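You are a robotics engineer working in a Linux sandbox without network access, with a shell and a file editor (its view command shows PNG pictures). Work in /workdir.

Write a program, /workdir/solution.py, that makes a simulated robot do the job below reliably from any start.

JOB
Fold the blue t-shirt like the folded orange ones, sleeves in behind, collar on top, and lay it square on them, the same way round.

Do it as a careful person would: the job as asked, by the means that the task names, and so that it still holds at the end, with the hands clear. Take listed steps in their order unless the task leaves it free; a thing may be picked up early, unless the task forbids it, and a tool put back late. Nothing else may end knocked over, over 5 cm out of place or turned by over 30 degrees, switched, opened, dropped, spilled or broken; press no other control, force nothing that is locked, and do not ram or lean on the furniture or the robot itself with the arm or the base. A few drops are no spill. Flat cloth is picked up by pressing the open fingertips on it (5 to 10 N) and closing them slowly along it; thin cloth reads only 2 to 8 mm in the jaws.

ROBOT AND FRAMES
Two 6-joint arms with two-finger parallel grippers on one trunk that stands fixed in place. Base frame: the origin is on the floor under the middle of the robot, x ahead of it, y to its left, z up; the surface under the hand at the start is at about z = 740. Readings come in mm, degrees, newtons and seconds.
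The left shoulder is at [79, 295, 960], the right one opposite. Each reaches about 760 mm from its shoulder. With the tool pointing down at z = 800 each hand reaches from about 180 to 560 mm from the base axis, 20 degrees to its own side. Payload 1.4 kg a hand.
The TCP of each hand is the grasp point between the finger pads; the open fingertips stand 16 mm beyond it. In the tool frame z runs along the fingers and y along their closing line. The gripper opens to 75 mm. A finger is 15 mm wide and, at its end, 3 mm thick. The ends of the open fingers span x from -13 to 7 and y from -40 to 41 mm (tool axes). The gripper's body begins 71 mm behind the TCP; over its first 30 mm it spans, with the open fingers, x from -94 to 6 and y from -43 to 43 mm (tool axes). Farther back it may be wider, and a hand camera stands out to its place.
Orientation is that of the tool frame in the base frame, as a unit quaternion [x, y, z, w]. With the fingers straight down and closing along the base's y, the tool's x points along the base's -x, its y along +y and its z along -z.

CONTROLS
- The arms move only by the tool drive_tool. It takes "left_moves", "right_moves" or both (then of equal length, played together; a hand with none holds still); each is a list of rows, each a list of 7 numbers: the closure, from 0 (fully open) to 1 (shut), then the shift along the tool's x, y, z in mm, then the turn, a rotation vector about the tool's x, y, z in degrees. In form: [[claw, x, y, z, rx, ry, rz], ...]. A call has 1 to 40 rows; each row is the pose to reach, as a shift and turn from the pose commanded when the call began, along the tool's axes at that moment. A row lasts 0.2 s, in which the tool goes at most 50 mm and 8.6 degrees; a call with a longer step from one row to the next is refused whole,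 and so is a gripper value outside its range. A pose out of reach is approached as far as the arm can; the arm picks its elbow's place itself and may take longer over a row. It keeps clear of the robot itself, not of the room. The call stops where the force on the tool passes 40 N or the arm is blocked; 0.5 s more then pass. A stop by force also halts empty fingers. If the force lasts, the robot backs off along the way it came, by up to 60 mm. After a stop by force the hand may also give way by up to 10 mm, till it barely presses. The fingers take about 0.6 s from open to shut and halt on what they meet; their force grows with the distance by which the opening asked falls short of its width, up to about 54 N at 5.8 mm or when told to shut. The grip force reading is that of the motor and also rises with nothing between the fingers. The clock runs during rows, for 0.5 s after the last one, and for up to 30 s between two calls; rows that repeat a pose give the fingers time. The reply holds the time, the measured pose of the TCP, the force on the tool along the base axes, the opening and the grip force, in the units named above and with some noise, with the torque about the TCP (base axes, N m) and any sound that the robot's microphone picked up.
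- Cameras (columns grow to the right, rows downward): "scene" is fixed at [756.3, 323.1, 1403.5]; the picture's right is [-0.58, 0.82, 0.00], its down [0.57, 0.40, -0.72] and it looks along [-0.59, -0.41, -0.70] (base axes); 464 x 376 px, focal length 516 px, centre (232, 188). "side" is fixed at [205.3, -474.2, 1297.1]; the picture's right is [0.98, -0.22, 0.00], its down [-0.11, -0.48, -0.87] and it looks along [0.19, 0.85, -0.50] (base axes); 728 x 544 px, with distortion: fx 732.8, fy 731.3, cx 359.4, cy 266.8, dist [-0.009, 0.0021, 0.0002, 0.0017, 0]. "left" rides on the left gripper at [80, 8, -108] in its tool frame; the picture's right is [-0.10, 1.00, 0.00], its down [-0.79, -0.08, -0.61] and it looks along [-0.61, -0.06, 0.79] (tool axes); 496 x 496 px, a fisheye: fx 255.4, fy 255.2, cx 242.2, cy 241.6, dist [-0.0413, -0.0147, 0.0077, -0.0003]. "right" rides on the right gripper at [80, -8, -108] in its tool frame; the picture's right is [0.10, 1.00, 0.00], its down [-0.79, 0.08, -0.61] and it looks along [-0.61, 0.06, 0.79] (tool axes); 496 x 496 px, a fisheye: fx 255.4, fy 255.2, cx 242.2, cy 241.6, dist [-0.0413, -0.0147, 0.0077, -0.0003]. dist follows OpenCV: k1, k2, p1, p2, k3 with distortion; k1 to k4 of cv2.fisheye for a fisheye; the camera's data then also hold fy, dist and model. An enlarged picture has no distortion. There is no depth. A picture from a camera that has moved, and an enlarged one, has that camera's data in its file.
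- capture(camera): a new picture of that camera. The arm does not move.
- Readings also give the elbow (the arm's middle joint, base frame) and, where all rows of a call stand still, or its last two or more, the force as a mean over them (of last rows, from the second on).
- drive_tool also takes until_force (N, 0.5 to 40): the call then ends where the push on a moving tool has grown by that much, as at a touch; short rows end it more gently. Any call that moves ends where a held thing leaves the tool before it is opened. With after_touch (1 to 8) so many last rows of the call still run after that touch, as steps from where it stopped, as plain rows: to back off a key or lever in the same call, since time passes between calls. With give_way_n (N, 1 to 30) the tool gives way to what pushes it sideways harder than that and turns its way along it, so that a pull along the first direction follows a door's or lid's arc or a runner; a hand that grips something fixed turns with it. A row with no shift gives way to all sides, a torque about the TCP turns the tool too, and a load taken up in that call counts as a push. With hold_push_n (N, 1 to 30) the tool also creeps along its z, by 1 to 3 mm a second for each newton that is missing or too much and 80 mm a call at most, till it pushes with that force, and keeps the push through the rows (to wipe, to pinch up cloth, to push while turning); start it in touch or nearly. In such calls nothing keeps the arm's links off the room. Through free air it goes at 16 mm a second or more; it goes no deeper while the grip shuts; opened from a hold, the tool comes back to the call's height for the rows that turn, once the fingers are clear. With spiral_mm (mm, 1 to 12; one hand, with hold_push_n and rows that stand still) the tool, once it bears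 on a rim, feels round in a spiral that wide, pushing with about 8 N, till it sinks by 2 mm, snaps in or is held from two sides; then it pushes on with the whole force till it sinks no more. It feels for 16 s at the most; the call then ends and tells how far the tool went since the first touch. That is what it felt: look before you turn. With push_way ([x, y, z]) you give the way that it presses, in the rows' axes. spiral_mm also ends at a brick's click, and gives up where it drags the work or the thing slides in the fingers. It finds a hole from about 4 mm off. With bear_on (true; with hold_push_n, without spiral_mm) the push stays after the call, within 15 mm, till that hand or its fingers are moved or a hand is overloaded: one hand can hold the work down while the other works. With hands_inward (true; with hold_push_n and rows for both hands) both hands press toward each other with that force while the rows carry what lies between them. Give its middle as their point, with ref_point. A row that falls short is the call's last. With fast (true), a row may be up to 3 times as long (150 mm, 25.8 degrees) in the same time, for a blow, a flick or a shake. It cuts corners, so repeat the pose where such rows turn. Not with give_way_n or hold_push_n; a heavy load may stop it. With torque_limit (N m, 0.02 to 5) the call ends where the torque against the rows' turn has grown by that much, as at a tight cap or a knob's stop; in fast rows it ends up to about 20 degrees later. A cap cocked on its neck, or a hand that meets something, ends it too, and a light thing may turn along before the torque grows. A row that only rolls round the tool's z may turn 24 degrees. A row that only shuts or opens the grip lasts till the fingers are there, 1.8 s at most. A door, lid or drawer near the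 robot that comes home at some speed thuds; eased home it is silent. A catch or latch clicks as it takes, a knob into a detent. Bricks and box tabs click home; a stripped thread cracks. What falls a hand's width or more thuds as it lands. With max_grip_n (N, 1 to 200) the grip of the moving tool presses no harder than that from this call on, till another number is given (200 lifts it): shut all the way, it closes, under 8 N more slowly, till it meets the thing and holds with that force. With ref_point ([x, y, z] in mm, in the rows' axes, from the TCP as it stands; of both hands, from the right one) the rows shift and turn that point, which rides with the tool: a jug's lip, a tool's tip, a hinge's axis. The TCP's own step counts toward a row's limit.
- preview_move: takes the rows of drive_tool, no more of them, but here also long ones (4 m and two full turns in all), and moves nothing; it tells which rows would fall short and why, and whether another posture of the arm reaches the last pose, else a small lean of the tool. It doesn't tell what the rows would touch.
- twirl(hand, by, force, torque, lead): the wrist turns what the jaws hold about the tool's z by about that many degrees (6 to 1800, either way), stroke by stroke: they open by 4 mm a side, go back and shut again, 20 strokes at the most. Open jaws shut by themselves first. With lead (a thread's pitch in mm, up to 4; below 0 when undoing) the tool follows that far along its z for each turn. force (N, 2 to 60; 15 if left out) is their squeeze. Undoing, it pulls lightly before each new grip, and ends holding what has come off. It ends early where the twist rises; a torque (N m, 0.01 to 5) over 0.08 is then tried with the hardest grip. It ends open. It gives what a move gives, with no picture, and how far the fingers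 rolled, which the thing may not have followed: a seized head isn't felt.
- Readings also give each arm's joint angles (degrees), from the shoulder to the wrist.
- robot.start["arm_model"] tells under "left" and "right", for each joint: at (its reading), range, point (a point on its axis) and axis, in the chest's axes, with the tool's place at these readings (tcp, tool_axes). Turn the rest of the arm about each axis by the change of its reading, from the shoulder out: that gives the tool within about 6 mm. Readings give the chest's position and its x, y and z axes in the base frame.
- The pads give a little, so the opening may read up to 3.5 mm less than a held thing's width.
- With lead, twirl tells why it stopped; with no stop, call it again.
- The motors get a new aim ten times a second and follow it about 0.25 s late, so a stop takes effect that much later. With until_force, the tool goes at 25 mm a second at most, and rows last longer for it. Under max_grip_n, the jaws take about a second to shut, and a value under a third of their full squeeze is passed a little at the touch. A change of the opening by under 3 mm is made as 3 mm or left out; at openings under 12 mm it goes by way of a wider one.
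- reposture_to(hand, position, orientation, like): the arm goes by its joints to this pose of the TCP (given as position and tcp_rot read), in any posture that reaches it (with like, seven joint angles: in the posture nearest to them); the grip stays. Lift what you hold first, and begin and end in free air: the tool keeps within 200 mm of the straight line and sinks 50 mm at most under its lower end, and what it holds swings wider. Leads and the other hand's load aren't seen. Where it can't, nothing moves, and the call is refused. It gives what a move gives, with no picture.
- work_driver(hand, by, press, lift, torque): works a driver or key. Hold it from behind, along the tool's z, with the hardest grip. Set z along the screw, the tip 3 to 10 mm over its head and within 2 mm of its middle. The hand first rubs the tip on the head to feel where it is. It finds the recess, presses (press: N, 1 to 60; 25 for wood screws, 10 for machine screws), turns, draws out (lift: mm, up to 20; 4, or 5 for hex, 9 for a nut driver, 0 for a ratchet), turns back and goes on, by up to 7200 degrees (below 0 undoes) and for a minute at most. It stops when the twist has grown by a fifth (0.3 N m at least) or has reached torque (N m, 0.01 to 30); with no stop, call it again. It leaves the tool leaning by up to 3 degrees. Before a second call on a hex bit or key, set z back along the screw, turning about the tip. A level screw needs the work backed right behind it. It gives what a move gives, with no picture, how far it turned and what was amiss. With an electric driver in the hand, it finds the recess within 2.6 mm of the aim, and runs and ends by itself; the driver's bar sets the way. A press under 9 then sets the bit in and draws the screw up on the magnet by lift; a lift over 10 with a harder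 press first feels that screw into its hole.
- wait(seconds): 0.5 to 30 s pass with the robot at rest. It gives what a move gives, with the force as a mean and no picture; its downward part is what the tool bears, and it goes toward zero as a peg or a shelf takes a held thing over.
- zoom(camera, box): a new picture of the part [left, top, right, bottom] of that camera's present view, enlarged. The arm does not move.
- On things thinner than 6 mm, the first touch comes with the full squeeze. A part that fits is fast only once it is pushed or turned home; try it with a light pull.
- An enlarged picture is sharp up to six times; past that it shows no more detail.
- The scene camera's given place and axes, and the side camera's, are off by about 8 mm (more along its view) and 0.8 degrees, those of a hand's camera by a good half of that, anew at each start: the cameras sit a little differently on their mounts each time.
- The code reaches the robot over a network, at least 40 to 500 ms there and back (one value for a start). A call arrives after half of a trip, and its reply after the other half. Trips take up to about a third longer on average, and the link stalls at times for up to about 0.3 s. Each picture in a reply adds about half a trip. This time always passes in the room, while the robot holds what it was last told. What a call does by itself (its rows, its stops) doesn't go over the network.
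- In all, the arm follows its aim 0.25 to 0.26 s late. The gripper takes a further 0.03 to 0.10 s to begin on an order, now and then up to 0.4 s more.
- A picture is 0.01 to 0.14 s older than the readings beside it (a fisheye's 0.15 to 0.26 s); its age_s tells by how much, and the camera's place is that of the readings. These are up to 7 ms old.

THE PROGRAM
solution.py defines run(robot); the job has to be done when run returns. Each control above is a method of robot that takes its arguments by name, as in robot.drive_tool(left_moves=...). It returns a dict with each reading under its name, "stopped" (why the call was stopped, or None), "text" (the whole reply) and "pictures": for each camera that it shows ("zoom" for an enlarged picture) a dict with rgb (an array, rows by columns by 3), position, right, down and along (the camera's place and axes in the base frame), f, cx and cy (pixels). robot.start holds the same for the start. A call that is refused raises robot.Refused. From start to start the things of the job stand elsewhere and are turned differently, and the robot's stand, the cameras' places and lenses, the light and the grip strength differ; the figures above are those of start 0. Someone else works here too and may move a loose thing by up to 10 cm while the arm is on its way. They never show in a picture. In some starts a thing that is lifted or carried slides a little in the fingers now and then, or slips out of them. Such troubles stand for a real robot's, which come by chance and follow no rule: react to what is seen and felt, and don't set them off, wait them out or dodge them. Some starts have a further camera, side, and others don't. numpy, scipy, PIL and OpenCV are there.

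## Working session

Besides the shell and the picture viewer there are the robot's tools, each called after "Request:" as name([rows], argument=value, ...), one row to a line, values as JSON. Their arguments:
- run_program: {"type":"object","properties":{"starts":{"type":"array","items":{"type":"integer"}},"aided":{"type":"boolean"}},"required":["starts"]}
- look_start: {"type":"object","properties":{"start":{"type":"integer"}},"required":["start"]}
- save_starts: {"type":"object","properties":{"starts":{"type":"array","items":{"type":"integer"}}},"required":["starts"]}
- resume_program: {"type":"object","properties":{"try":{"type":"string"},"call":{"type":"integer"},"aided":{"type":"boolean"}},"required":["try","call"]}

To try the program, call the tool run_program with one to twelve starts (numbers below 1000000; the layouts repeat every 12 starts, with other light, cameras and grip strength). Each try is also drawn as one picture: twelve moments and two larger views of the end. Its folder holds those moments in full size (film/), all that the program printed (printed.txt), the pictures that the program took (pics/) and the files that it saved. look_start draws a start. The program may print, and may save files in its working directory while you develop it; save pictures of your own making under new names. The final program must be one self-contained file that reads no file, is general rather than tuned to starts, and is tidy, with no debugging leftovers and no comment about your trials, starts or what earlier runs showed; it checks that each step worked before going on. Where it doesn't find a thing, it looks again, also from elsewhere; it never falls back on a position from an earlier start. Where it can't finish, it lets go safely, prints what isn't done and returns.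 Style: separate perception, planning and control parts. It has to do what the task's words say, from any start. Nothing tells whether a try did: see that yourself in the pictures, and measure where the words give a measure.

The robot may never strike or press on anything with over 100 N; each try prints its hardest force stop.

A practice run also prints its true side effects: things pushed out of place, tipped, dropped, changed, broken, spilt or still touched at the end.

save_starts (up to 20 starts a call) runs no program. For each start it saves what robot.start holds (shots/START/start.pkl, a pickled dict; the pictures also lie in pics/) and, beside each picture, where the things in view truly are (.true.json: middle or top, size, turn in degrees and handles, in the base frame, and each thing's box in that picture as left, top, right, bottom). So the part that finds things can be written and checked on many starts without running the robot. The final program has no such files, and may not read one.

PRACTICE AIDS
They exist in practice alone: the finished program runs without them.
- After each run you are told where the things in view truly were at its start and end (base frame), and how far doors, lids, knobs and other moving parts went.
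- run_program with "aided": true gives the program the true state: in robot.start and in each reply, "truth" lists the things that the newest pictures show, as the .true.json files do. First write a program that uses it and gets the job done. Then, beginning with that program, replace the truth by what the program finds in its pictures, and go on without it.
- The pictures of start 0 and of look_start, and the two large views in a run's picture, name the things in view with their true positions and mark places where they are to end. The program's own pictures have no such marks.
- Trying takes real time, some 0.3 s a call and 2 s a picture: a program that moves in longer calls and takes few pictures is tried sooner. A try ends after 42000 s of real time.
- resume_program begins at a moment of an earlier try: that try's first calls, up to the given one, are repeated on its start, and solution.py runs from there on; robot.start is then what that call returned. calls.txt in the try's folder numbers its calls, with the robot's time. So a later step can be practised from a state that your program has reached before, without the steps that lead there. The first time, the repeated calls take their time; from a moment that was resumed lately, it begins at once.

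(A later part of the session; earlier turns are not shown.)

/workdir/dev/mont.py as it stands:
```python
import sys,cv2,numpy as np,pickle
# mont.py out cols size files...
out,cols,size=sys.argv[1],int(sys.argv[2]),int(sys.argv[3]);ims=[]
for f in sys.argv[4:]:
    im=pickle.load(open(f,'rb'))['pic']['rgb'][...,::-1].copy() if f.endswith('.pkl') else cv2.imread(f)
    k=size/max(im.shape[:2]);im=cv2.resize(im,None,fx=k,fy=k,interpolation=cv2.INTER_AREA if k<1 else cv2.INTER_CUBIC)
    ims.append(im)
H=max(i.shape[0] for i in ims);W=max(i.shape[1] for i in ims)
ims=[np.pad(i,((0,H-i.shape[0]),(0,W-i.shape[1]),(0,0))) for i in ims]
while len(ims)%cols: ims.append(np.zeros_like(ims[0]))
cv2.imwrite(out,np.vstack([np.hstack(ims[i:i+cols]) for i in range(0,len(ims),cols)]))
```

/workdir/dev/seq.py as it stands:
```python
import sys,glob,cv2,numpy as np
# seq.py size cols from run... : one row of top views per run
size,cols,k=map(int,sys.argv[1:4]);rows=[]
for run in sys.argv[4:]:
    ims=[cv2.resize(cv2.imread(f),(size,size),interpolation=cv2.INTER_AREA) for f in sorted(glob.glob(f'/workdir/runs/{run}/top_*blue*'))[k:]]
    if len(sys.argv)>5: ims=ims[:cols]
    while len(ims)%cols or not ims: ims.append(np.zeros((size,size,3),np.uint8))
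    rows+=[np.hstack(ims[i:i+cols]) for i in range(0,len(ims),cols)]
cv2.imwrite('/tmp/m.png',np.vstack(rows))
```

```bash
cd /workdir; cat src/d_plan.py src/f_pile.py
```

```text
# ======================================================================================
# Planning: where the arms can be, and routes for both of them
# ======================================================================================

SHELF_LOW, SHELF_HIGH = np.array([-200.0, -437.0, 600.0]), np.array([163.0, 437.0, 862.0])
MAST, MAST_RADIUS, UPPER_ARM_RADIUS = np.array([-40.0, 0.0]), 27.0, 48.0
# Balls that wrap an arm: the link that carries each, its place from that link's end, and its radius.
BALLS = np.array([[1, 0, 0, 0, 51], [2, -200, 0, -8, 34], [2, -155, -10, -3, 32], [2, -101, -5, 4, 27],
                  [2, -51, -11, -1, 27], [2, 12, -10, -3, 42], [3, 2, 3, -7, 38], [3, 64, 5, -1, 42],
                  [4, -10, 42, -76, 20], [4, -10, -51, -68, 16], [4, -88, 35, -84, 12], [4, -88, -52, -78, 12],
                  [4, -40, 0, -121, 30], [4, 33, 0, -123, 12], [4, 83, 8, -130, 18],
                  [4, -2, 35, -15, 12], [4, -7, -34, -18, 14]], float)
ABOVE_FINGERS = slice(0, -2)
BERTH = BALLS[:, 4] + np.r_[18, 8, 8, 8, 8, np.zeros(len(BALLS) - 5)]  # elbow and forearm need more from the other arm
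CLOSE_GAP = 250.0  # hands nearer to each other than this have to slope apart
PINCH_FORCE = 7.0


class Unreachable(Failure):
    """The arms cannot go where a plan wants them."""


def arm_balls(hand, q):
    points, axes = arm_chain(hand, q)
    links, places = BALLS[:, 0].astype(int), BALLS[:, 1:4] * [1, SIDE[hand], 1]
    return points[..., links, :] + (axes[..., links, :, :] @ places[..., None])[..., 0]


def body_gap(hand, balls):
    """How far an arm keeps from the shelf that carries it, from the mast and from its own upper arm."""
    shelf = norm(np.maximum(np.maximum(SHELF_LOW - balls, balls - SHELF_HIGH), 0))
    gaps = np.minimum(shelf, norm(balls[..., :2] - MAST) - MAST_RADIUS)
    out, way = balls - shoulder(hand), balls[..., :1, :] - shoulder(hand)
    share = np.clip((out * way).sum(-1) / (way * way).sum(-1), -0.4, 1)
    own = np.where(BALLS[:, 0] > 2, norm(out - share[..., None] * way) - UPPER_ARM_RADIUS, np.inf)
    return (np.minimum(gaps, own) - BALLS[:, 4]).min(-1)


def arms_gap(left, right):
    squares = ((left ** 2).sum(-1)[..., :, None] + (right ** 2).sum(-1)[..., None, :]
               - 2 * left @ np.swapaxes(right, -1, -2))
    return (np.sqrt(np.maximum(squares, 0)) - BERTH[:, None] - BERTH).min((-1, -2))


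def lean_share(height):
    """How much of a slope may go into leaning: none for a pinch, little near the table."""
    return np.clip(height / 120, 0.3, 1.0) if height else 0.0


def sloping(hand, points, yaws, slopes, share):
    """Poses whose fingers slope away from the shoulder."""
    off = np.radians(outward(hand, points) - yaws)
    tilts = slopes * (np.cos(off) if share else 1.0)
    return np.stack(np.broadcast_arrays(*np.moveaxis(points, -1, 0), yaws, tilts, share * slopes * np.sin(off)), -1)


@dataclass
class Stance:
    """Poses of a hand at one place, with what each costs and the balls round the arm as it touches and as it presses."""
    poses: np.ndarray
    costs: np.ndarray
    balls: np.ndarray


class Space:
    """Tells how much room the arms have: in their joints, from the robot, the table and the pile."""

    def __init__(self, calibration, pile=None):
        self.calibration, self.pile = calibration, pile

    def room(self, hand, poses, push=0.0):
        """Margins of one arm, scaled so that 0 is just enough and 5 is ample, and the balls round it."""
        joints = joints_for(hand, poses)
        readings = joints - self.calibration.errors[hand][:6]
        if push:
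            joints = readings = readings + yielding(hand, joints, push)
        balls = arm_balls(hand, (joints + readings) / 2)
        below = balls[..., 2] - TABLE_Z + 8 * push
        if self.pile:
            below = np.minimum(below, np.maximum(below - PILE_HEIGHT, self.pile.outside(balls)))
        gaps = [(body_gap(hand, arm_balls(hand, readings)) - 4) / 2,
                ((below - BALLS[:, 4])[..., ABOVE_FINGERS].min(-1) - 4) / 2]
        return np.concatenate([joint_margins(readings) - 2, np.stack(gaps, -1)], -1), balls

    def margins(self, poses):
        """All margins for poses of both hands, which stand side by side in the last axis but one."""
        (left, left_balls), (right, right_balls) = (self.room(hand, poses[..., i, :]) for i, hand in enumerate(HANDS))
        return np.concatenate([left, right, (arms_gap(left_balls, right_balls)[..., None] - 6) / 4], -1)

    def ground(self, place):
        return PILE_HEIGHT if self.pile and self.pile.outside(place) < 5 else 0.0

    def settle(self, hand, place, height, yaw):
        """The pose at this place and yaw that slopes just enough to leave the arm room."""
        slopes = np.arange(0.0, 86.0, 5.0)
        poses = sloping(hand, at_height(place, height), natural_yaw(hand, place, yaw), slopes, lean_share(height))
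        return poses[np.argmax(np.minimum(self.room(hand, poses)[0].min(-1), 9) - slopes / 30)]

    def settle_both(self, places, height, yaws, held_tilts):
        """Likewise for two hands so near that they could meet. A change of tilt wrings the cloth; a lean only bends it."""
        tilts, leans = (a.ravel() for a in np.meshgrid(np.arange(-50.0, 81, 5), lean_share(height) * np.arange(-70.0, 71, 7)))
        stances = []
        for hand, place, yaw, held in zip(HANDS, places, yaws, held_tilts):
            poses = np.stack(np.broadcast_arrays(*at_height(place, height), yaw, tilts, leans), -1)
            margins, balls = self.room(hand, poses)
            costs = ((tilts - held) / 40) ** 2 + (leans / 70) ** 2 + (np.maximum(7 - margins.min(-1), 0) / 3) ** 2
            best = np.argsort(costs)[:130]
            stances.append(Stance(poses[best], costs[best], balls[best]))
        left, right = stances
        costs = left.costs[:, None] + right.costs + (np.maximum(36 - arms_gap(left.balls[:, None], right.balls), 0) / 14) ** 2
        i, j = np.unravel_index(costs.argmin(), costs.shape)
        return {"left": left.poses[i], "right": right.poses[j]}

    def stance(self, hand, place, closing, play, wish=None, slide=(0.0, 0.0), tilt=0.0):
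        """The ways to pinch at `place`, closing within `play` of `closing`; those near the yaw `wish` and `tilt` cost less."""
        senses, turns, tilts = (a.ravel() for a in np.meshgrid([-90, 90], np.linspace(-play, play, 2 * (play // 10) + 1),
                                                               np.arange(0, 46, 5.0)))
        ground = self.ground(place)
        poses = sloping(hand, at_height(place, ground), natural_yaw(hand, place, closing + senses + turns), 0, 0)
        poses[:, TILT] = tilts
        (free, balls), (pressed, pressed_balls) = self.room(hand, poses), self.room(hand, poses, PINCH_FORCE)
        least = np.minimum(free, pressed).min(-1)
        if any(slide):
            least = np.minimum(least, self.room(hand, poses - np.r_[slide, 0, 0, 0, 0])[0].min(-1))
        if self.pile and not ground:
            least = np.minimum(least, (self.pile.outside(balls[:, -2:]).min(-1) - 14) / 2)
        costs = abs(tilts - tilt) / 45 + (turns / (play + 10)) ** 2 + np.maximum(6 - least, 0) / 4
        if wish is not None:
            costs += np.maximum(abs(wrap(poses[:, YAW] - wish)) - play, 0) / 40
        good = np.nonzero(least > 1.5)[0]
        good = good[np.argsort(costs[good])[:30]]
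        return Stance(poses[good], costs[good], np.stack([balls[good], pressed_balls[good]], 1))

    def together(self, places, closings, play, wishes=(None, None), slide=(0.0, 0.0), tilts=(0.0, 0.0)):
        """The cost and the poses of the best way for both hands to pinch at once; no poses if there is none."""
        left, right = (self.stance(*asked, play, wish, slide, tilt)
                       for *asked, wish, tilt in zip(HANDS, places, closings, wishes, tilts))
        gaps = arms_gap(left.balls[:, None, :, None], right.balls[:, None]).min((-1, -2))
        costs = np.where(gaps > 7, left.costs[:, None] + right.costs + np.maximum(25 - gaps, 0) / 12, np.inf)
        if not np.isfinite(costs).any():
            return np.inf, None
        i, j = np.unravel_index(costs.argmin(), costs.shape)
        return costs[i, j], {"left": left.poses[i], "right": right.poses[j]}


class Reach:
    """A table of the room that an arm has, by place and direction, in the best of some poses."""

    GRID, STEP = Grid((-210, -1020), (840, 1050), 30.0), 15.0

    def __init__(self, space, hand, poses_for, push=0.0):
        ways = np.arange(0.0, 360.0 + self.STEP, self.STEP)
        near = abs(norm(self.GRID.points - shoulder(hand)[:2]) - 480) < 350
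        self.table = np.full((*self.GRID.shape, len(ways)), -30.0)
        for poses in poses_for(self.GRID.points[near][:, None], ways):
            self.table[near] = np.maximum(self.table[near], space.room(hand, poses, push)[0].min(-1))

    def cost(self, places, *ways):
        """Nothing where the arm has ample room in one of these directions, and much where it has none."""
        cells = np.moveaxis(self.GRID.to_cells(np.atleast_2d(places)), -1, 0)[::-1]
        margin = np.max([ndimage.map_coordinates(self.table, np.broadcast_arrays(*cells, way % 360 / self.STEP),
                                                 order=1, mode="nearest") for way in ways], 0)
        return np.maximum(6 - margin, 0) / 5 + 1.5 * np.clip(2.5 - margin, 0, 12)


@functools.lru_cache(None)
def holding_reach(calibration, hand, height):
    """The reach, by yaw, of a hand that holds cloth at this height or pinches it on the table."""
    def poses_for(places, yaws):
        for slope in (0.0, 15.0, 30.0, 45.0, 60.0) if height < 100 else (40.0, 60.0, 80.0):
            yield sloping(hand, at_height(places, height), yaws, slope, lean_share(height))

    return Reach(Space(calibration), hand, poses_for, 0.0 if height else PINCH_FORCE)


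ROW_SECONDS = 0.2
TURN_SPEED, LADEN_TURN_SPEED = 100.0, 60.0  # degrees per second; the soft wrists trail in quick turns


def lifted(pose, by):
    return pose + [0, 0, by, 0, 0, 0]


def placed(pose, place, height):
    return np.r_[at_height(place, height), pose[3:]]


@dataclass
class Row:
    """Both hands' poses, openings and downward pushes at the end of one row of the drive."""
    poses: np.ndarray
    widths: np.ndarray
    pushes: np.ndarray


class Route:
    """A path of both hands, put together leg by leg; `rows` bends it to where the arms can be."""

    def __init__(self, space, start):
        self.space = space
        self.wish, self.slack, self.legs = [start.poses], [np.zeros((2, 6))], []
        self.widths, self.pushes = start.widths.copy(), np.zeros(2)

    def end(self, hand):
        return self.wish[-1][HANDS.index(hand)]

    def jaws(self, hands, width, push=0.0):
        """The opening and the push for the legs that follow."""
        for hand in hands:
            self.widths[HANDS.index(hand)], self.pushes[HANDS.index(hand)] = width, push

    def move(self, goals, speed=300.0, exact=False):
        """Straight to `goals`, in one row at least; the turn of the tools may give unless `exact`."""
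        start = self.wish[-1]
        goal = np.array([goals.get(hand, self.end(hand)) for hand in HANDS])
        count = int(max(norm(goal[:, :3] - start[:, :3]).max() / 40, abs(goal - start)[:, 3:].max() / 12)) + 1
        for poses in np.linspace(start, goal, count + 1)[1:]:
            self.wish.append(poses)
            self.slack.append(np.array([self._slack(pose, width, push > 0 or (exact and hand in goals))
                                        for hand, pose, width, push in zip(HANDS, poses, self.widths, self.pushes)]))
        self.legs.append((len(self.wish) - 1 - count, len(self.wish), speed, self.widths.copy(), self.pushes.copy()))

    def shift(self, hands, by, speed=300.0, exact=False):
        self.move({hand: self.end(hand) + np.r_[by, 0, 0, 0] for hand in hands}, speed, exact)

    def pause(self, rows):
        for _ in range(rows):
            self.legs.append((len(self.wish) - 1, len(self.wish), 1.0, self.widths.copy(), self.pushes.copy()))

    @staticmethod
    def _slack(pose, width, exact):
        """How far a pose may stray: a hand that holds cloth keeps its place, a low one its level."""
        if exact:
            return np.zeros(6)
        aloft = np.clip((pose[2] - TABLE_Z - 20) / 120, 0, 1)
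        shift = 30.0 * max(aloft - 0.6, 0) / 0.4 if width > 0 else 0.0
        return np.array([shift, shift, shift / 2, 6 + 9 * aloft, 8 + 14 * aloft, 0.5 + 20 * aloft])

    def _bend(self):
        """The poses nearest to the wished ones that leave the arms room, changing smoothly."""
        wish, slack = np.array(self.wish), np.array(self.slack)
        count = len(wish)
        steps = sparse.kron(sparse.diags([1.0, -1.0], [0, 1], (count - 1, count)), sparse.eye(12))
        steps = steps @ sparse.diags((slack / [8, 8, 8, 5, 5, 5]).ravel())
        keep = sparse.eye(12 * count) + steps.T @ steps
        probes = np.r_[np.zeros((1, 12)), 0.01 * np.eye(12)].reshape(13, 1, 2, 6)
        x, best = np.zeros_like(wish), (-np.inf, wish)
        for attempt in range(24):
            margins = self.space.margins(wish + slack * (x + probes))
            least = margins[0][slack.any((1, 2))].min(initial=9.0)
            best = max(best, (least, wish + slack * x), key=lambda found: found[0])
            if least > 3.5 or (attempt > 9 and best[0] > 1.5):
                break
            wants = 1.5 * np.logaddexp(0, 5 - margins)
            slopes = np.moveaxis(wants[1:] - wants[0], 0, -1) / 0.01
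            blocks = np.swapaxes(slopes, 1, 2) @ slopes
            curvature = keep + sparse.bsr_matrix((blocks, np.arange(count), np.arange(count + 1)))
            step = spsolve(curvature.tocsc(), keep @ x.ravel() + (slopes * wants[0][..., None]).sum(1).ravel())
            x -= np.clip(step.reshape(x.shape), -0.8, 0.8) * (1.0 if attempt < 6 else 0.5)
        return best

    def possible(self):
        return self._bend()[0] > 0.5

    def rows(self):
        least, poses = self._bend()
        if least < 0:
            raise Unreachable("the arms have no room for this move")
        rows = []
        for first, end, speed, widths, pushes in self.legs:
            leg = poses[first:end]
            steps = np.diff(leg, axis=0)
            turn_speed = TURN_SPEED if widths.any() or norm(leg[0, 0, :3] - leg[0, 1, :3]) > CLOSE_GAP else LADEN_TURN_SPEED
            seconds = np.maximum(norm(steps[..., :3]) / speed, norm(steps[..., 3:]) / turn_speed).max(-1, initial=1e-6)
            clock = np.r_[0.0, np.cumsum(seconds)]
            for moment in np.linspace(0, clock[-1], int(clock[-1] / ROW_SECONDS) + 2)[1:]:
                pose = [np.interp(moment, clock, track) for track in leg.reshape(-1, 12).T]
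                rows.append(Row(np.reshape(pose, (2, 6)), widths, pushes))
        return rows


# ======================================================================================
# Planning: pushing the pile to where both hands reach over it, and back
# ======================================================================================

FINGER_FACE, SHOVE_LAG = 7.0, 12.0  # from the fingertips' middle to their flat side; how far they trail when pushing
FRICTION_RADII = np.array([75.0, 115.0])  # between which the pile's friction on the table acts
TIP_STROKE = 110.0  # how far a single tip may push before the next look


def cheapest(costs, extra, limit=200):
    """The index at which the costs, with an `extra` cost that is dear to reckon, are least, and that total."""
    best = (int(np.argmin(costs)), np.inf)
    for index in np.argsort(costs)[:limit]:
        if costs[index] >= best[1]:
            break
        best = min(best, (index, costs[index] + extra(index)), key=lambda found: found[1])
    return best


def overhang(table, points, margin=10.0):
    return (np.maximum(table.outside(points) + margin, 0) / 50) ** 2


def crowding(boxes, other, margin=25.0):
    corners = other.corners().reshape(4, *[1] * np.ndim(boxes.angle), 2)
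    gap = np.minimum(other.outside(boxes.corners()).min(0), boxes.outside(corners).min(0))
    return (np.maximum(margin - np.minimum(gap, other.outside(boxes.centre)), 0) / 16) ** 2


def misplacement(boxes, home):
    """One where the boxes are as far from home as they may be left."""
    return np.hypot(norm(boxes.centre - home.centre) / 28, wrap(boxes.angle - home.angle) / 17)


def leading_with(box, turn):
    """The box as it is moved: its length runs toward the edge that lies `turn` (quarter turns, in degrees) from its top."""
    sides = (box.width, box.length) if turn % 180 else (box.length, box.width)
    return Rectangle(box.centre, box.angle + turn, *sides)


def shoved(box, drift, bend, run):
    """Where a box gets to on an arc that sets off `drift` beside its length and curves by `bend` radians a mm."""
    turn = np.degrees(bend * run)
    chord = run * np.sinc(turn / 360)
    return replace(box, centre=box.centre + chord[..., None] * heading(box.angle + drift + turn / 2), angle=box.angle + turn)


def push_offsets(box, drift, bend):
    """Between which places, left of its rear side's middle, a push has to act for the box to follow that arc."""
    return -np.multiply.outer(FRICTION_RADII ** 2, bend) - box.length / 2 * np.sin(np.radians(drift))


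@dataclass(frozen=True)
class Pusher:
    """A way to push: with both fingers, which steer, or with a single leaning tip, which reaches farther."""
    hand: str
    width: float
    tilt: float
    lean: float
    cost: float

    def poses(self, places, ways):
        yaws = natural_yaw(self.hand, places, ways + 180)
        off = outward(self.hand, places) - yaws
        if self.lean:
            yaws = yaws + np.sign(off) * np.clip(abs(off) - 105, 0, 35)
        return np.stack(np.broadcast_arrays(*np.moveaxis(at_height(places, 0.0), -1, 0), yaws, self.tilt,
                                            self.lean * np.sign(off)), -1)

    @functools.lru_cache(None)
    def reach(self, calibration):
        return Reach(Space(calibration), self.hand, lambda places, ways: [self.poses(places, ways)])


PUSHERS = [Pusher(hand, *kind) for hand in HANDS for kind in
           ((OPENING, -14, 0, 0.0), (OPENING, -8, 0, 0.4), (0, -12, 10, 1.0), (0, -12, 22, 1.5), (0, -12, 33, 3.0))]


@dataclass
class Shove:
    """A push on the side of the pile that `turn` leads away from, `offset` left of its middle."""
    pile: Rectangle
    turn: float
    pusher: Pusher
    offset: float
    drift: float
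    bend: float
    run: float

    def _after(self, run):
        return shoved(leading_with(self.pile, self.turn), self.drift, self.bend, run)

    @property
    def stroke(self):
        return self.run / np.ceil(self.run / TIP_STROKE) if self.pusher.lean else self.run

    @property
    def goal(self):
        return leading_with(self._after(self.run), -self.turn)

    @property
    def end(self):
        return leading_with(self._after(self.stroke), -self.turn)

    @property
    def poses(self):
        boxes = self._after(np.linspace(0, self.stroke + SHOVE_LAG, int(self.stroke / 40) + 2))
        return self.pusher.poses(boxes.point(-boxes.length / 2 - FINGER_FACE, self.offset), boxes.angle)


class PileMover:
    """Finds a short series of pushes that leaves the pile well placed."""

    DRIFT, BEND, RUN = np.meshgrid(np.arange(-18.0, 19, 6), np.linspace(-1 / 180, 1 / 180, 15), np.arange(0.0, 620, 15))

    def __init__(self, calibration):
        self.calibration = calibration

    def _efforts(self, pile, turn, garment):
        """Where each arc takes the pile and what it costs, and a function that gives the shove along one of them."""
        boxes = shoved(leading_with(pile, turn), self.DRIFT, self.BEND, self.RUN)
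        acts = push_offsets(boxes, self.DRIFT[..., :1], self.BEND[..., :1])
        ways = [(pusher, acts.mean(0) + shift) for pusher in PUSHERS for shift in ((0,) if pusher.lean else (-22, 0, 22))]
        costs = np.full((len(ways), *self.RUN.shape), np.inf)
        for cost, (pusher, offset) in zip(costs, ways):
            reach, first = pusher.reach(self.calibration), boxes.pick(np.s_[:, :, :1])
            landing = first.point(-boxes.length / 2 - FINGER_FACE - RUN_UP, offset[..., None])
            start = reach.cost(landing, first.angle) + (100 * (garment.outside(landing) < 45) if garment else 0)
            start += 100 * (abs(offset) > boxes.width / 2 - 25 - pusher.width / 2)
            if start.min() < 1.5:
                room = np.maximum(reach.cost(boxes.point(-boxes.length / 2, offset[..., None]), boxes.angle), start)
                room = np.maximum.accumulate(room, -1)
                steering = 0.3 * self.RUN / TIP_STROKE if pusher.lean else (((acts - offset) / 30) ** 4).max(0)
                cost[:] = np.where(room < 1.5, room + pusher.cost + steering, np.inf)
        trouble = 20 * overhang(self.calibration.table, boxes.corners(), 0).sum(0) + (crowding(boxes, garment) if garment else 0)
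        efforts = (costs.min(0) + np.maximum.accumulate(trouble, -1) - trouble[..., :1] + np.where(self.RUN, 0.7, np.inf)
                   + self.RUN / 300 + (self.DRIFT / 20) ** 2 + (self.BEND * 200) ** 2)

        def shove(index):
            arc = np.unravel_index(index, self.RUN.shape)
            pusher, offset = ways[costs[(slice(None), *arc)].argmin()]
            return Shove(pile, turn, pusher, offset[arc[:2]][0], self.DRIFT[arc], self.BEND[arc], self.RUN[arc])

        ends = leading_with(boxes, -turn)
        return replace(ends, centre=ends.centre.reshape(-1, 2), angle=ends.angle.ravel()), efforts.ravel(), shove

    def plan(self, pile, goal_cost, garment=None, depth=2, extra=lambda end: 0.0):
        """The least cost of pushes and of where they leave the pile, with an `extra` cost of that place; and the pushes."""
        series = [(goal_cost(pile).item(), 0.0, pile, [])]
        front = series[:]
        for _ in range(depth):
            front = sorted((longer for old in front for longer in self._extended(*old[1:], goal_cost, garment, 200 // len(front))),
                           key=lambda found: found[0])
            series, front = series + front, front[:1] + front[1::len(front) // 24 + 1]
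        index, cost = cheapest(np.array([found[0] for found in series]), lambda i: extra(series[i][2]), 150)
        return cost, series[index][3]

    def _extended(self, spent, pile, shoves, goal_cost, garment, count):
        """The best ways to go on with one more push on each side, no two of which end alike."""
        for turn in (90, -90, 0, 180):
            ends, efforts, shove = self._efforts(pile, turn, garment)
            arcs = np.nonzero(efforts < 12)[0]
            totals = spent + efforts[arcs] + goal_cost(ends.pick(arcs))
            order = np.argsort(totals)
            cells = np.round(np.c_[ends.centre[arcs] / 25, ends.angle[arcs] / 8])[order]
            for k in order[np.sort(np.unique(cells, axis=0, return_index=True)[1])[:count]]:
                yield totals[k], spent + efforts[arcs[k]], ends.pick(arcs[k]), shoves + [shove(arcs[k])]

    def homing(self, pile, home, depth=2):
        return self.plan(pile, lambda piles: 2.5 * misplacement(piles, home) ** 2, depth=depth)
```

```bash
cd /workdir; python3 dev/seq.py 250 8 0 018_start24 018_start25 018_start26 018_start27 018_start30 018_start31 018_start33 018_start34 018_start35; for s in 24 25 26 27 30 31 33 34 35; do echo -n "$s: "; grep '>> HOLD\|>> STEP' runs/018_start$s/log.txt | awk '{printf "%s ", ($2=="HOLD"? $3 : ($3=="spread"?"|":"["$3"]"))}'; echo; done
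```

```text
24: | outline | outline | outline | shoulders | hem | fold [tuck] | outline | shoulders | hem | outline | seam | fold 
25: | outline | outline | fold [tuck] | fold [tuck] | fold [tuck] | fold [tuck] | seam | fold [tuck] | fold [tuck] [halve] [stack] | outline | outline | outline 
26: | outline | outline | outline | outline | fold [tuck] | fold [tuck] | fold [tuck] | fold [tuck] | seam | fold [tuck] [halve] [halve] | outline | outline 
27: | outline | outline | outline | outline | outline | outline | outline | outline | fold | outline 
30: | outline | outline | fold | fold | fold | fold | seam | fold [tuck] | fold [tuck] | fold [tuck] | fold [tuck] | seam | fold [tuck] | fold [tuck] | fold [tuck] | fold [tuck] | seam 
31: | outline | outline | hem | fold | outline | shoulders | outline | outline | outline | seam | fold [tuck] [halve] [halve] | outline 
33: | outline | shoulders | outline | outline | hem | outline | outline | fold | outline | side | seam | fold [tuck] | fold [tuck] | fold [tuck] | fold [tuck] | seam 
34: | outline | outline | fold [tuck] | fold [tuck] [halve] [halve] | outline | outline | outline | outline | fold | fold | fold 
35: | outline | shoulders | fold | seam | fold | fold | fold [tuck] [halve] [stack] [inspect] 
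```

View /tmp/m.png

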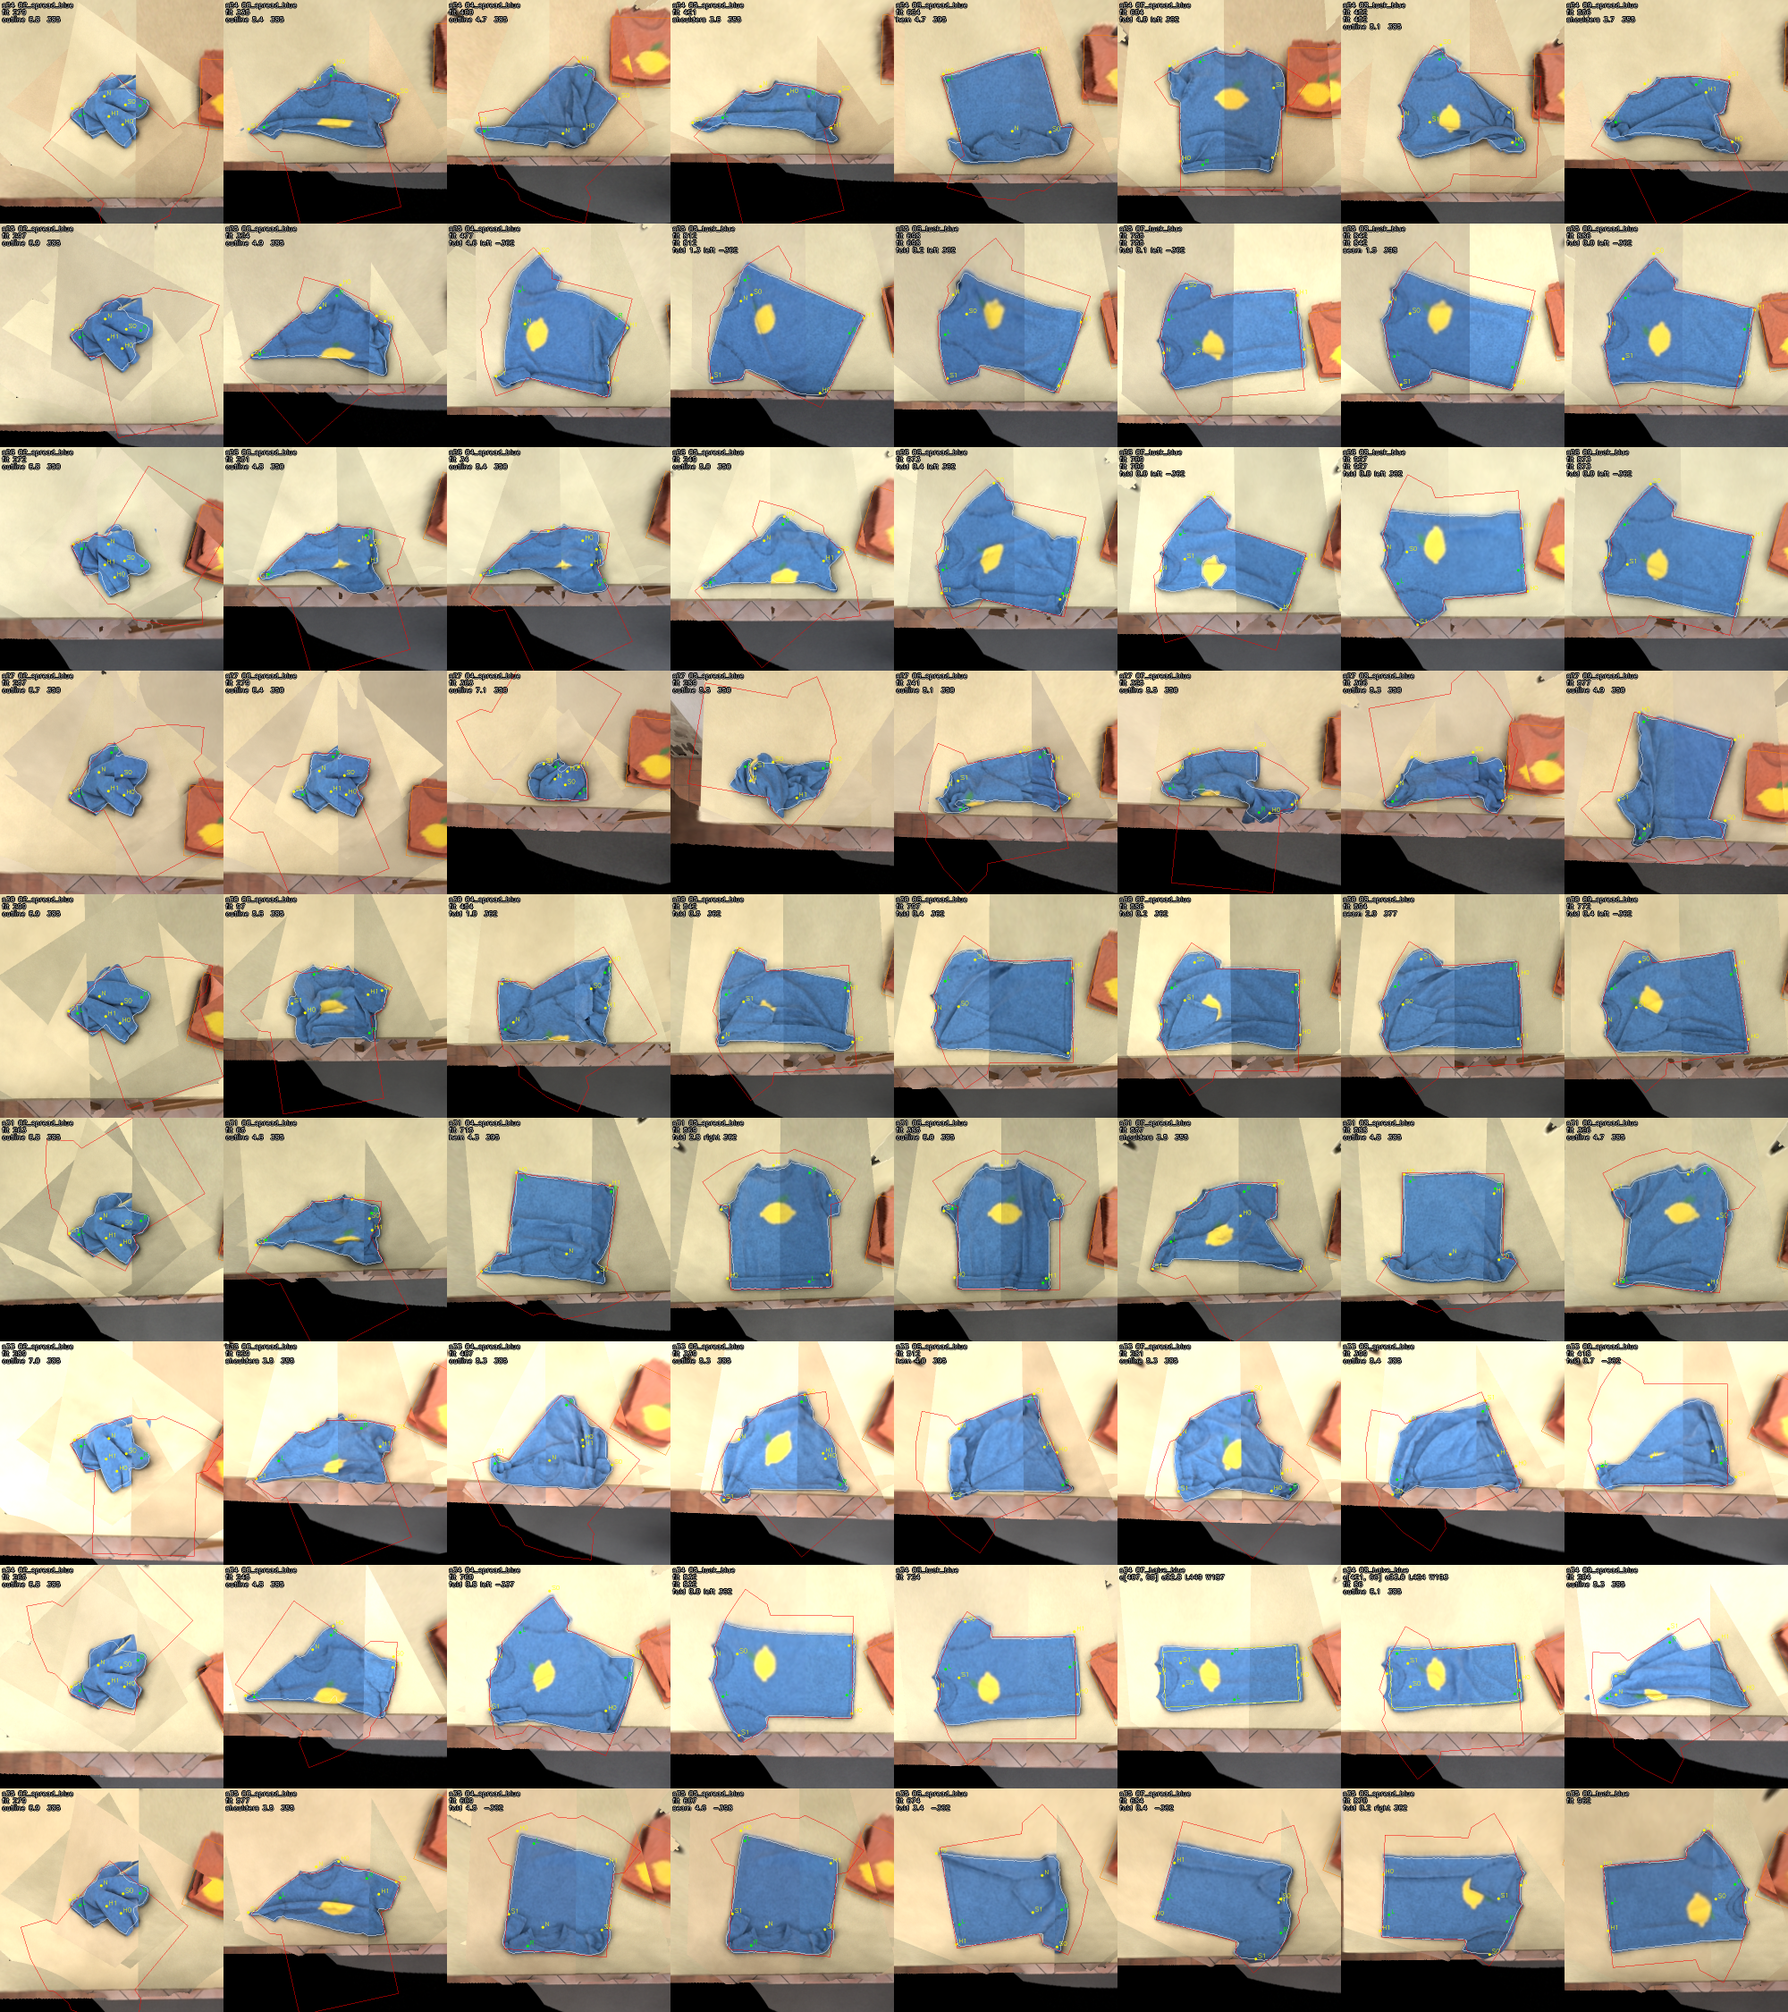

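```bash
cd /workdir; for s in 25 26 31 33 34 35; do echo == $s; grep '>> HOLD\|flaws\|>> pinch\|>> LOOK\|taut\|>> box' runs/018_start$s/log.txt | sed 's/ | first.*//; s/^>> //' | awk '/LOOK/{printf "\n%s ", $2; next} {printf "| %s ", $0}' | grep 'fold\|flaws\|box' | sed 's/rank [0-9]* //; s/slack //; s/PRINT //' | cut -c1-290; done
```

```text
== 25
04_spread_blue | HOLD fold 4.6 gap 336 True lay [500, 20] -20.0 -362 1.2 left | pinch ('l', [577, 235, 74, 15], 'err', [-10, 1, -4], 6.5) ('r', [486, -88, 74, 0], 'err', [-4, 1, 0], 2.4) | taut 332 -> 386 
05_tuck_blue | flaws [0.2 2.8 2.6 1.8 1.6 0.3] 174 151 | HOLD fold 1.3 gap 394 False lay [500, 20] -20.0 -362 1.2 left | pinch ('l', [559, 203, 63, 5], 'err', [3, -2, -2], 6.5) ('r', [380, -148, 63, 0], 'err', [-2, 2, 2], 3.7) 
06_tuck_blue | flaws [0.7 0.1 0.2 1.5 0.1 0.2] 98 102 | HOLD fold 0.2 gap 402 False lay [360, -20] 10.0 362 1.3 left | pinch ('l', [414, 267, -107, 0], 'err', [-3, 0, -2], 5.1) ('r', [297, -118, 73, 0], 'err', [-1, 1, 3], 4.1) 
07_tuck_blue | flaws [0.3 0.1 1.1 0.7 0.2 0.1] 91 126 | HOLD fold 0.1 gap 410 False lay [500, 20] -20.0 -362 1.3 left | pinch ('l', [509, 213, 94, 0], 'err', [-4, 2, -4], 3.1) ('r', [536, -196, 94, 0], 'err', [-2, 3, -1], 4.1) 
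08_tuck_blue | flaws [0.5 0.  1.3 0.7 0.3 0. ] 95 129 | HOLD seam 1.5 gap 398 True lay [300, 0] 0.0 398 0.0 None | pinch ('l', [315, 250, -95, 0], 'err', [-3, 0, -1], 3.1) ('r', [279, -146, 85, 0], 'err', [0, 2, 3], 3.7) | taut 394 -> 413 
09_spread_blue | HOLD fold 0.0 gap 412 False lay [500, 20] -20.0 -362 1.3 left | pinch ('l', [549, 192, 75, 0], 'err', [-5, 4, -6], 3.7) ('r', [444, -207, 75, 0], 'err', [-1, 3, 0], 6.5) 
10_tuck_blue | flaws [0.4 0.  1.3 0.6 0.2 0. ] 95 128 | HOLD fold 0.0 gap 416 False lay [360, 0] 10.0 362 1.3 left | pinch ('l', [369, 269, -103, 0], 'err', [-5, -2, -1], 3.7) ('r', [274, -136, 77, 0], 'err', [0, 2, 3], 6.1) 
11_tuck_blue | flaws [0.4 0.1 0.3 0.5 0.2 0.1] 95 110 | pinch ('l', [476, 232, -82, 0], 'err', [4, -1, -4], 3.4) ('r', [528, -179, -82, 0], 'err', [4, 1, -1], 3.4) 
12_halve_blue | box c[426, 16] a98.1 L454 W185 ragged 8 -7 | pinch ('l', [353, -2, 8, 30], 'err', [-1, 0, 2], 12.6) ('r', [502, 19, 8, 30], 'err', [3, 12, 8], 5.4) 
14_stack_blue | box c[455, -94] a59.5 L197 W145 ragged 27 -54 | HOLD outline 6.4 gap 205 True lay [300, 160] -5.0 385 2.8 None | pinch ('l', [456, 5, 67, 0], 'err', [6, -3, -3], 5.8) ('r', [419, -196, 21, 0], 'err', [-5, 11, 9], 5.4) | taut 201 -> 245 
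== 26
06_spread_blue | HOLD fold 0.4 gap 409 False lay [340, 40] -10.0 362 1.3 left | pinch ('l', [375, 246, 79, 0], 'err', [-1, 0, 2], 6.7) ('r', [297, -155, 79, 0], 'err', [-6, 2, 3], 6.8) 
07_tuck_blue | flaws [7.3 3.2 2.8 1.7 7.8 0. ] 4 55 | HOLD fold 0.0 gap 404 False lay [560, -20] 0.0 -362 1.4 left | pinch ('l', [513, 190, -109, 0], 'err', [-2, -1, 1], 7.2) ('r', [383, -192, 71, 0], 'err', [-2, 2, 2], 4.8) 
08_tuck_blue | flaws [0.7 0.2 1.6 0.5 0.2 0. ] 88 134 | HOLD fold 0.0 gap 407 False lay [340, 40] -10.0 362 1.3 left | pinch ('l', [361, 177, 96, 0], 'err', [-1, 0, 2], 4.9) ('r', [406, -227, 96, 0], 'err', [-3, 1, 1], 5.5) 
09_tuck_blue | flaws [0.4 0.4 1.2 0.5 0.1 0. ] 104 127 | HOLD fold 0.0 gap 412 False lay [560, 0] 0.0 -362 1.4 left | pinch ('l', [558, 197, -105, 0], 'err', [-2, -1, 1], 3.4) ('r', [451, -200, 75, 0], 'err', [-1, 3, 1], 3.4) 
10_tuck_blue | flaws [0.6 0.4 1.2 0.5 0.2 0. ] 83 127 | HOLD seam 1.5 gap 400 True lay [320, -20] 0.0 398 0.0 None | pinch ('l', [311, 171, -76, 0], 'err', [2, -1, 3], 3.4) ('r', [406, -218, 104, 0], 'err', [-3, 0, 1], 3.4) | taut 396 -> 436 
11_spread_blue | HOLD fold 0.2 gap 408 False lay [560, -20] 0.0 -362 1.4 left | pinch ('l', [565, 154, -115, 0], 'err', [-3, 2, 1], 3.4) ('r', [462, -241, 75, 0], 'err', [-2, 2, 1], 6.8) 
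12_tuck_blue | flaws [0.7 0.2 0.9 0.5 0.2 0. ] 88 121 | pinch ('l', [399, 180, 96, 0], 'err', [-8, -1, 2], 3.4) ('r', [434, -240, 96, 0], 'err', [-9, 1, 1], 5.5) 
13_halve_blue | box c[482, -24] a94.5 L451 W190 ragged 16 -6 | pinch ('l', [405, -35, 5, 30], 'err', [0, -13, 5], 12.3) ('r', [557, -23, 5, 30], 'err', [7, 0, 8], 4.8) 
== 31
05_spread_blue | HOLD fold 2.8 gap 365 True lay [340, 60] 10.0 362 0.7 right | pinch ('l', [260, -105, -160, 30], 'err', [2, -2, 5], 7.2) ('r', [625, -106, 10, 30], 'err', [3, 2, 6], 3.6) 
12_spread_blue | HOLD fold 0.3 gap 401 False lay [340, 60] 10.0 362 0.7 right | pinch ('l', [279, 374, -88, 0], 'err', [-3, -1, 0], 3.8) ('r', [296, -27, 92, 0], 'err', [0, 2, 5], 4.3) 
13_tuck_blue | flaws [0.3 0.4 0.8 0.3 0.1 0. ] 106 119 | pinch ('l', [426, 280, -80, 0], 'err', [7, -1, -2], 2.9) ('r', [509, -122, -80, 0], 'err', [7, 2, 2], 3.6) 
14_halve_blue | box c[390, 68] a-80.0 L447 W181 ragged 16 -5 | pinch ('l', [465, 89, 10, 0], 'err', [13, 2, 3], 5.3) ('r', [317, 63, 10, 20], 'err', [-2, 7, 5], 0.0) 
15_halve_blue | box c[409, 81] a-80.7 L418 W183 ragged 15 -10 | HOLD outline 6.0 gap 411 True lay [300, 180] -5.0 385 2.4 None | pinch ('l', [308, 263, 103, 0], 'err', [7, 2, -1], 6.0) ('r', [520, -88, 134, 0], 'err', [8, 8, 3], 7.2) | taut 407 -> 469 
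== 33
09_spread_blue | HOLD fold 0.7 gap 399 False lay [560, 120] -5.0 -362 0.0 None | pinch ('l', [333, 271, 91, 0], 'err', [-11, 2, -2], 3.1) ('r', [343, -128, 91, 0], 'err', [-6, 0, 0], 5.9) 
13_spread_blue | HOLD fold 0.9 gap 382 True lay [360, 40] 0.0 362 1.4 left | pinch ('l', [392, 320, -78, 0], 'err', [-1, -1, -2], 3.5) ('r', [473, -54, 102, 0], 'err', [-5, -1, -6], 3.5) | taut 378 -> 442 
14_tuck_blue | flaws [0.3 1.4 0.5 2.4 1.2 0.7] 134 113 | HOLD fold 2.8 gap 415 False lay [360, 60] -5.0 362 1.4 left | pinch ('l', [347, 271, -87, 0], 'err', [4, -2, -1], 4.5) ('r', [366, -144, 93, 0], 'err', [-5, 0, -2], 3.5) 
15_tuck_blue | flaws [0.6 1.6 0.7 1.  1.6 0.2] 48 118 | HOLD fold 0.8 gap 393 True lay [540, 20] -5.0 -337 1.8 left | pinch ('l', [546, 244, -103, 0], 'err', [-3, -1, -4], 3.5) ('r', [459, -139, 77, 0], 'err', [-8, 1, -5], 3.8) | taut 389 -> 450 
16_tuck_blue | flaws [0.4 3.5 1.9 2.6 4.9 0.2] -4 138 | HOLD fold 0.3 gap 404 False lay [360, 60] -5.0 362 1.4 left | pinch ('l', [342, 234, -75, 0], 'err', [-1, 0, -2], 3.8) ('r', [445, -157, 105, 0], 'err', [-7, -1, -4], 4.5) 
17_tuck_blue | flaws [0.4 1.7 1.7 1.4 1.9 0.5] 46 135 | HOLD seam 3.2 gap 357 True lay [560, 160] -5.0 -372 0.2 None | pinch ('l', [614, 161, 43, 35], 'err', [-3, -1, -1], 4.2) ('r', [453, -158, 63, 0], 'err', [-1, 2, -5], 3.5) | taut 353 -> 410 
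== 34
04_spread_blue | HOLD fold 0.8 gap 385 True lay [540, 60] -5.0 -337 2.2 left | pinch ('l', [549, 193, 67, 0], 'err', [-4, 1, -2], 4.6) ('r', [396, -161, 67, 0], 'err', [-2, 3, -1], 3.8) | taut 381 -> 430 
05_tuck_blue | flaws [0.5 0.3 1.5 0.5 0.3 0. ] 102 132 | HOLD fold 0.0 gap 415 False lay [360, 60] 5.0 362 1.5 left | pinch ('l', [353, 276, -89, 0], 'err', [-3, -1, 1], 3.8) ('r', [358, -139, 91, 0], 'err', [-1, 2, 0], 4.3) 
06_tuck_blue | flaws [0.3 0.2 0.8 0.9 0.1 0. ] 89 119 | pinch ('l', [480, 278, -90, 0], 'err', [6, -2, -1], 3.5) ('r', [488, -139, 90, 0], 'err', [5, 1, -3], 3.5) 
07_halve_blue | box c[407, 65] a92.8 L449 W187 ragged 17 -6 | pinch ('l', [328, 54, 3, 20], 'err', [-3, -3, 22], 55.1) ('r', [483, 61, 13, 20], 'err', [15, 3, 5], 4.1) 
08_halve_blue | box c[421, 66] a93.0 L424 W193 ragged 12 -9 | HOLD outline 6.1 gap 417 True lay [300, 180] -5.0 385 3.3 None | pinch ('l', [497, 255, 40, 0], 'err', [3, 1, 1], 7.8) ('r', [362, -139, 56, 0], 'err', [-4, -6, 1], 7.0) | taut 413 -> 470 
12_spread_blue | HOLD fold 3.0 gap 355 True lay [300, 60] 0.0 362 0.0 None | pinch ('l', [471, 269, -110, 0], 'err', [-9, 4, 1], 3.5) ('r', [351, -65, 70, 0], 'err', [-12, -3, 1], 5.1) | taut 351 -> 412 
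13_spread_blue | HOLD fold 0.9 gap 418 False lay [520, 200] 0.0 -362 0.0 None | pinch ('l', [313, 295, 92, 0], 'err', [-9, -1, 2], 7.8) ('r', [324, -123, 92, 0], 'err', [-13, -5, 1], 3.5) 
14_spread_blue | HOLD fold 1.9 gap 373 True lay [540, 140] -5.0 -362 0.0 None | pinch ('l', [384, 368, 98, 0], 'err', [-3, 2, 1], 3.5) ('r', [436, -1, 98, 0], 'err', [-5, -3, -2], 3.8) | taut 369 -> 440 
== 35
04_spread_blue | HOLD fold 4.5 gap 344 True lay [480, 240] 0.0 -362 0.0 None | pinch ('l', [626, 142, -3, 35], 'err', [-368, 45, 364], 40.0) ('r', [283, 163, -23, 0], 'err', [-33, -334, 365], 39.5) 
06_spread_blue | HOLD fold 3.4 gap 348 True lay [480, 240] 0.0 -362 0.0 None | pinch ('l', [318, 329, 98, 0], 'err', [-2, 0, 0], 5.0) ('r', [369, -16, 98, 0], 'err', [1, 2, 0], 7.7) | taut 344 -> 364 
07_spread_blue | HOLD fold 0.4 gap 396 False lay [480, 240] 0.0 -362 0.0 None | pinch ('l', [378, 379, 73, 0], 'err', [-2, 2, -2], 3.7) ('r', [264, -1, 73, 0], 'err', [-2, 2, 0], 3.8) 
08_spread_blue | HOLD fold 0.2 gap 398 False lay [340, 120] 5.0 362 0.7 right | pinch ('l', [309, 441, -83, 0], 'err', [-4, -1, 0], 3.4) ('r', [286, 43, 87, 0], 'err', [-1, 1, -1], 4.9) 
09_tuck_blue | flaws [0.1 0.8 0.5 0.6 0.2 0. ] 116 113 | pinch ('l', [452, 339, -85, 0], 'err', [5, -2, -2], 4.3) ('r', [515, -74, -85, 0], 'err', [3, -1, -5], 3.8) 
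10_halve_blue | box c[406, 122] a-83.5 L451 W182 ragged 12 -11 | pinch ('l', [476, 137, -3, 0], 'err', [0, 0, 2], 4.4) ('r', [329, 120, 17, 25], 'err', [-1, -8, 0], 3.6) 
12_stack_blue | box c[646, 25] a-9.3 L209 W249 ragged 29 -30 | pinch ('r', [630, -70, -9, 35], 'err', [-2, -4, -1], 3.1) 
13_inspect_blue | box c[545, -236] a4.4 L158 W284 ragged 34 -24 
```

```bash
cd /workdir; python3 dev/mont.py /tmp/m.png 4 500 runs/018_start26/top_0[789]*blue* runs/018_start26/top_1[0123]*blue* runs/018_start34/top_05*blue*
```

```text
(no output)
```

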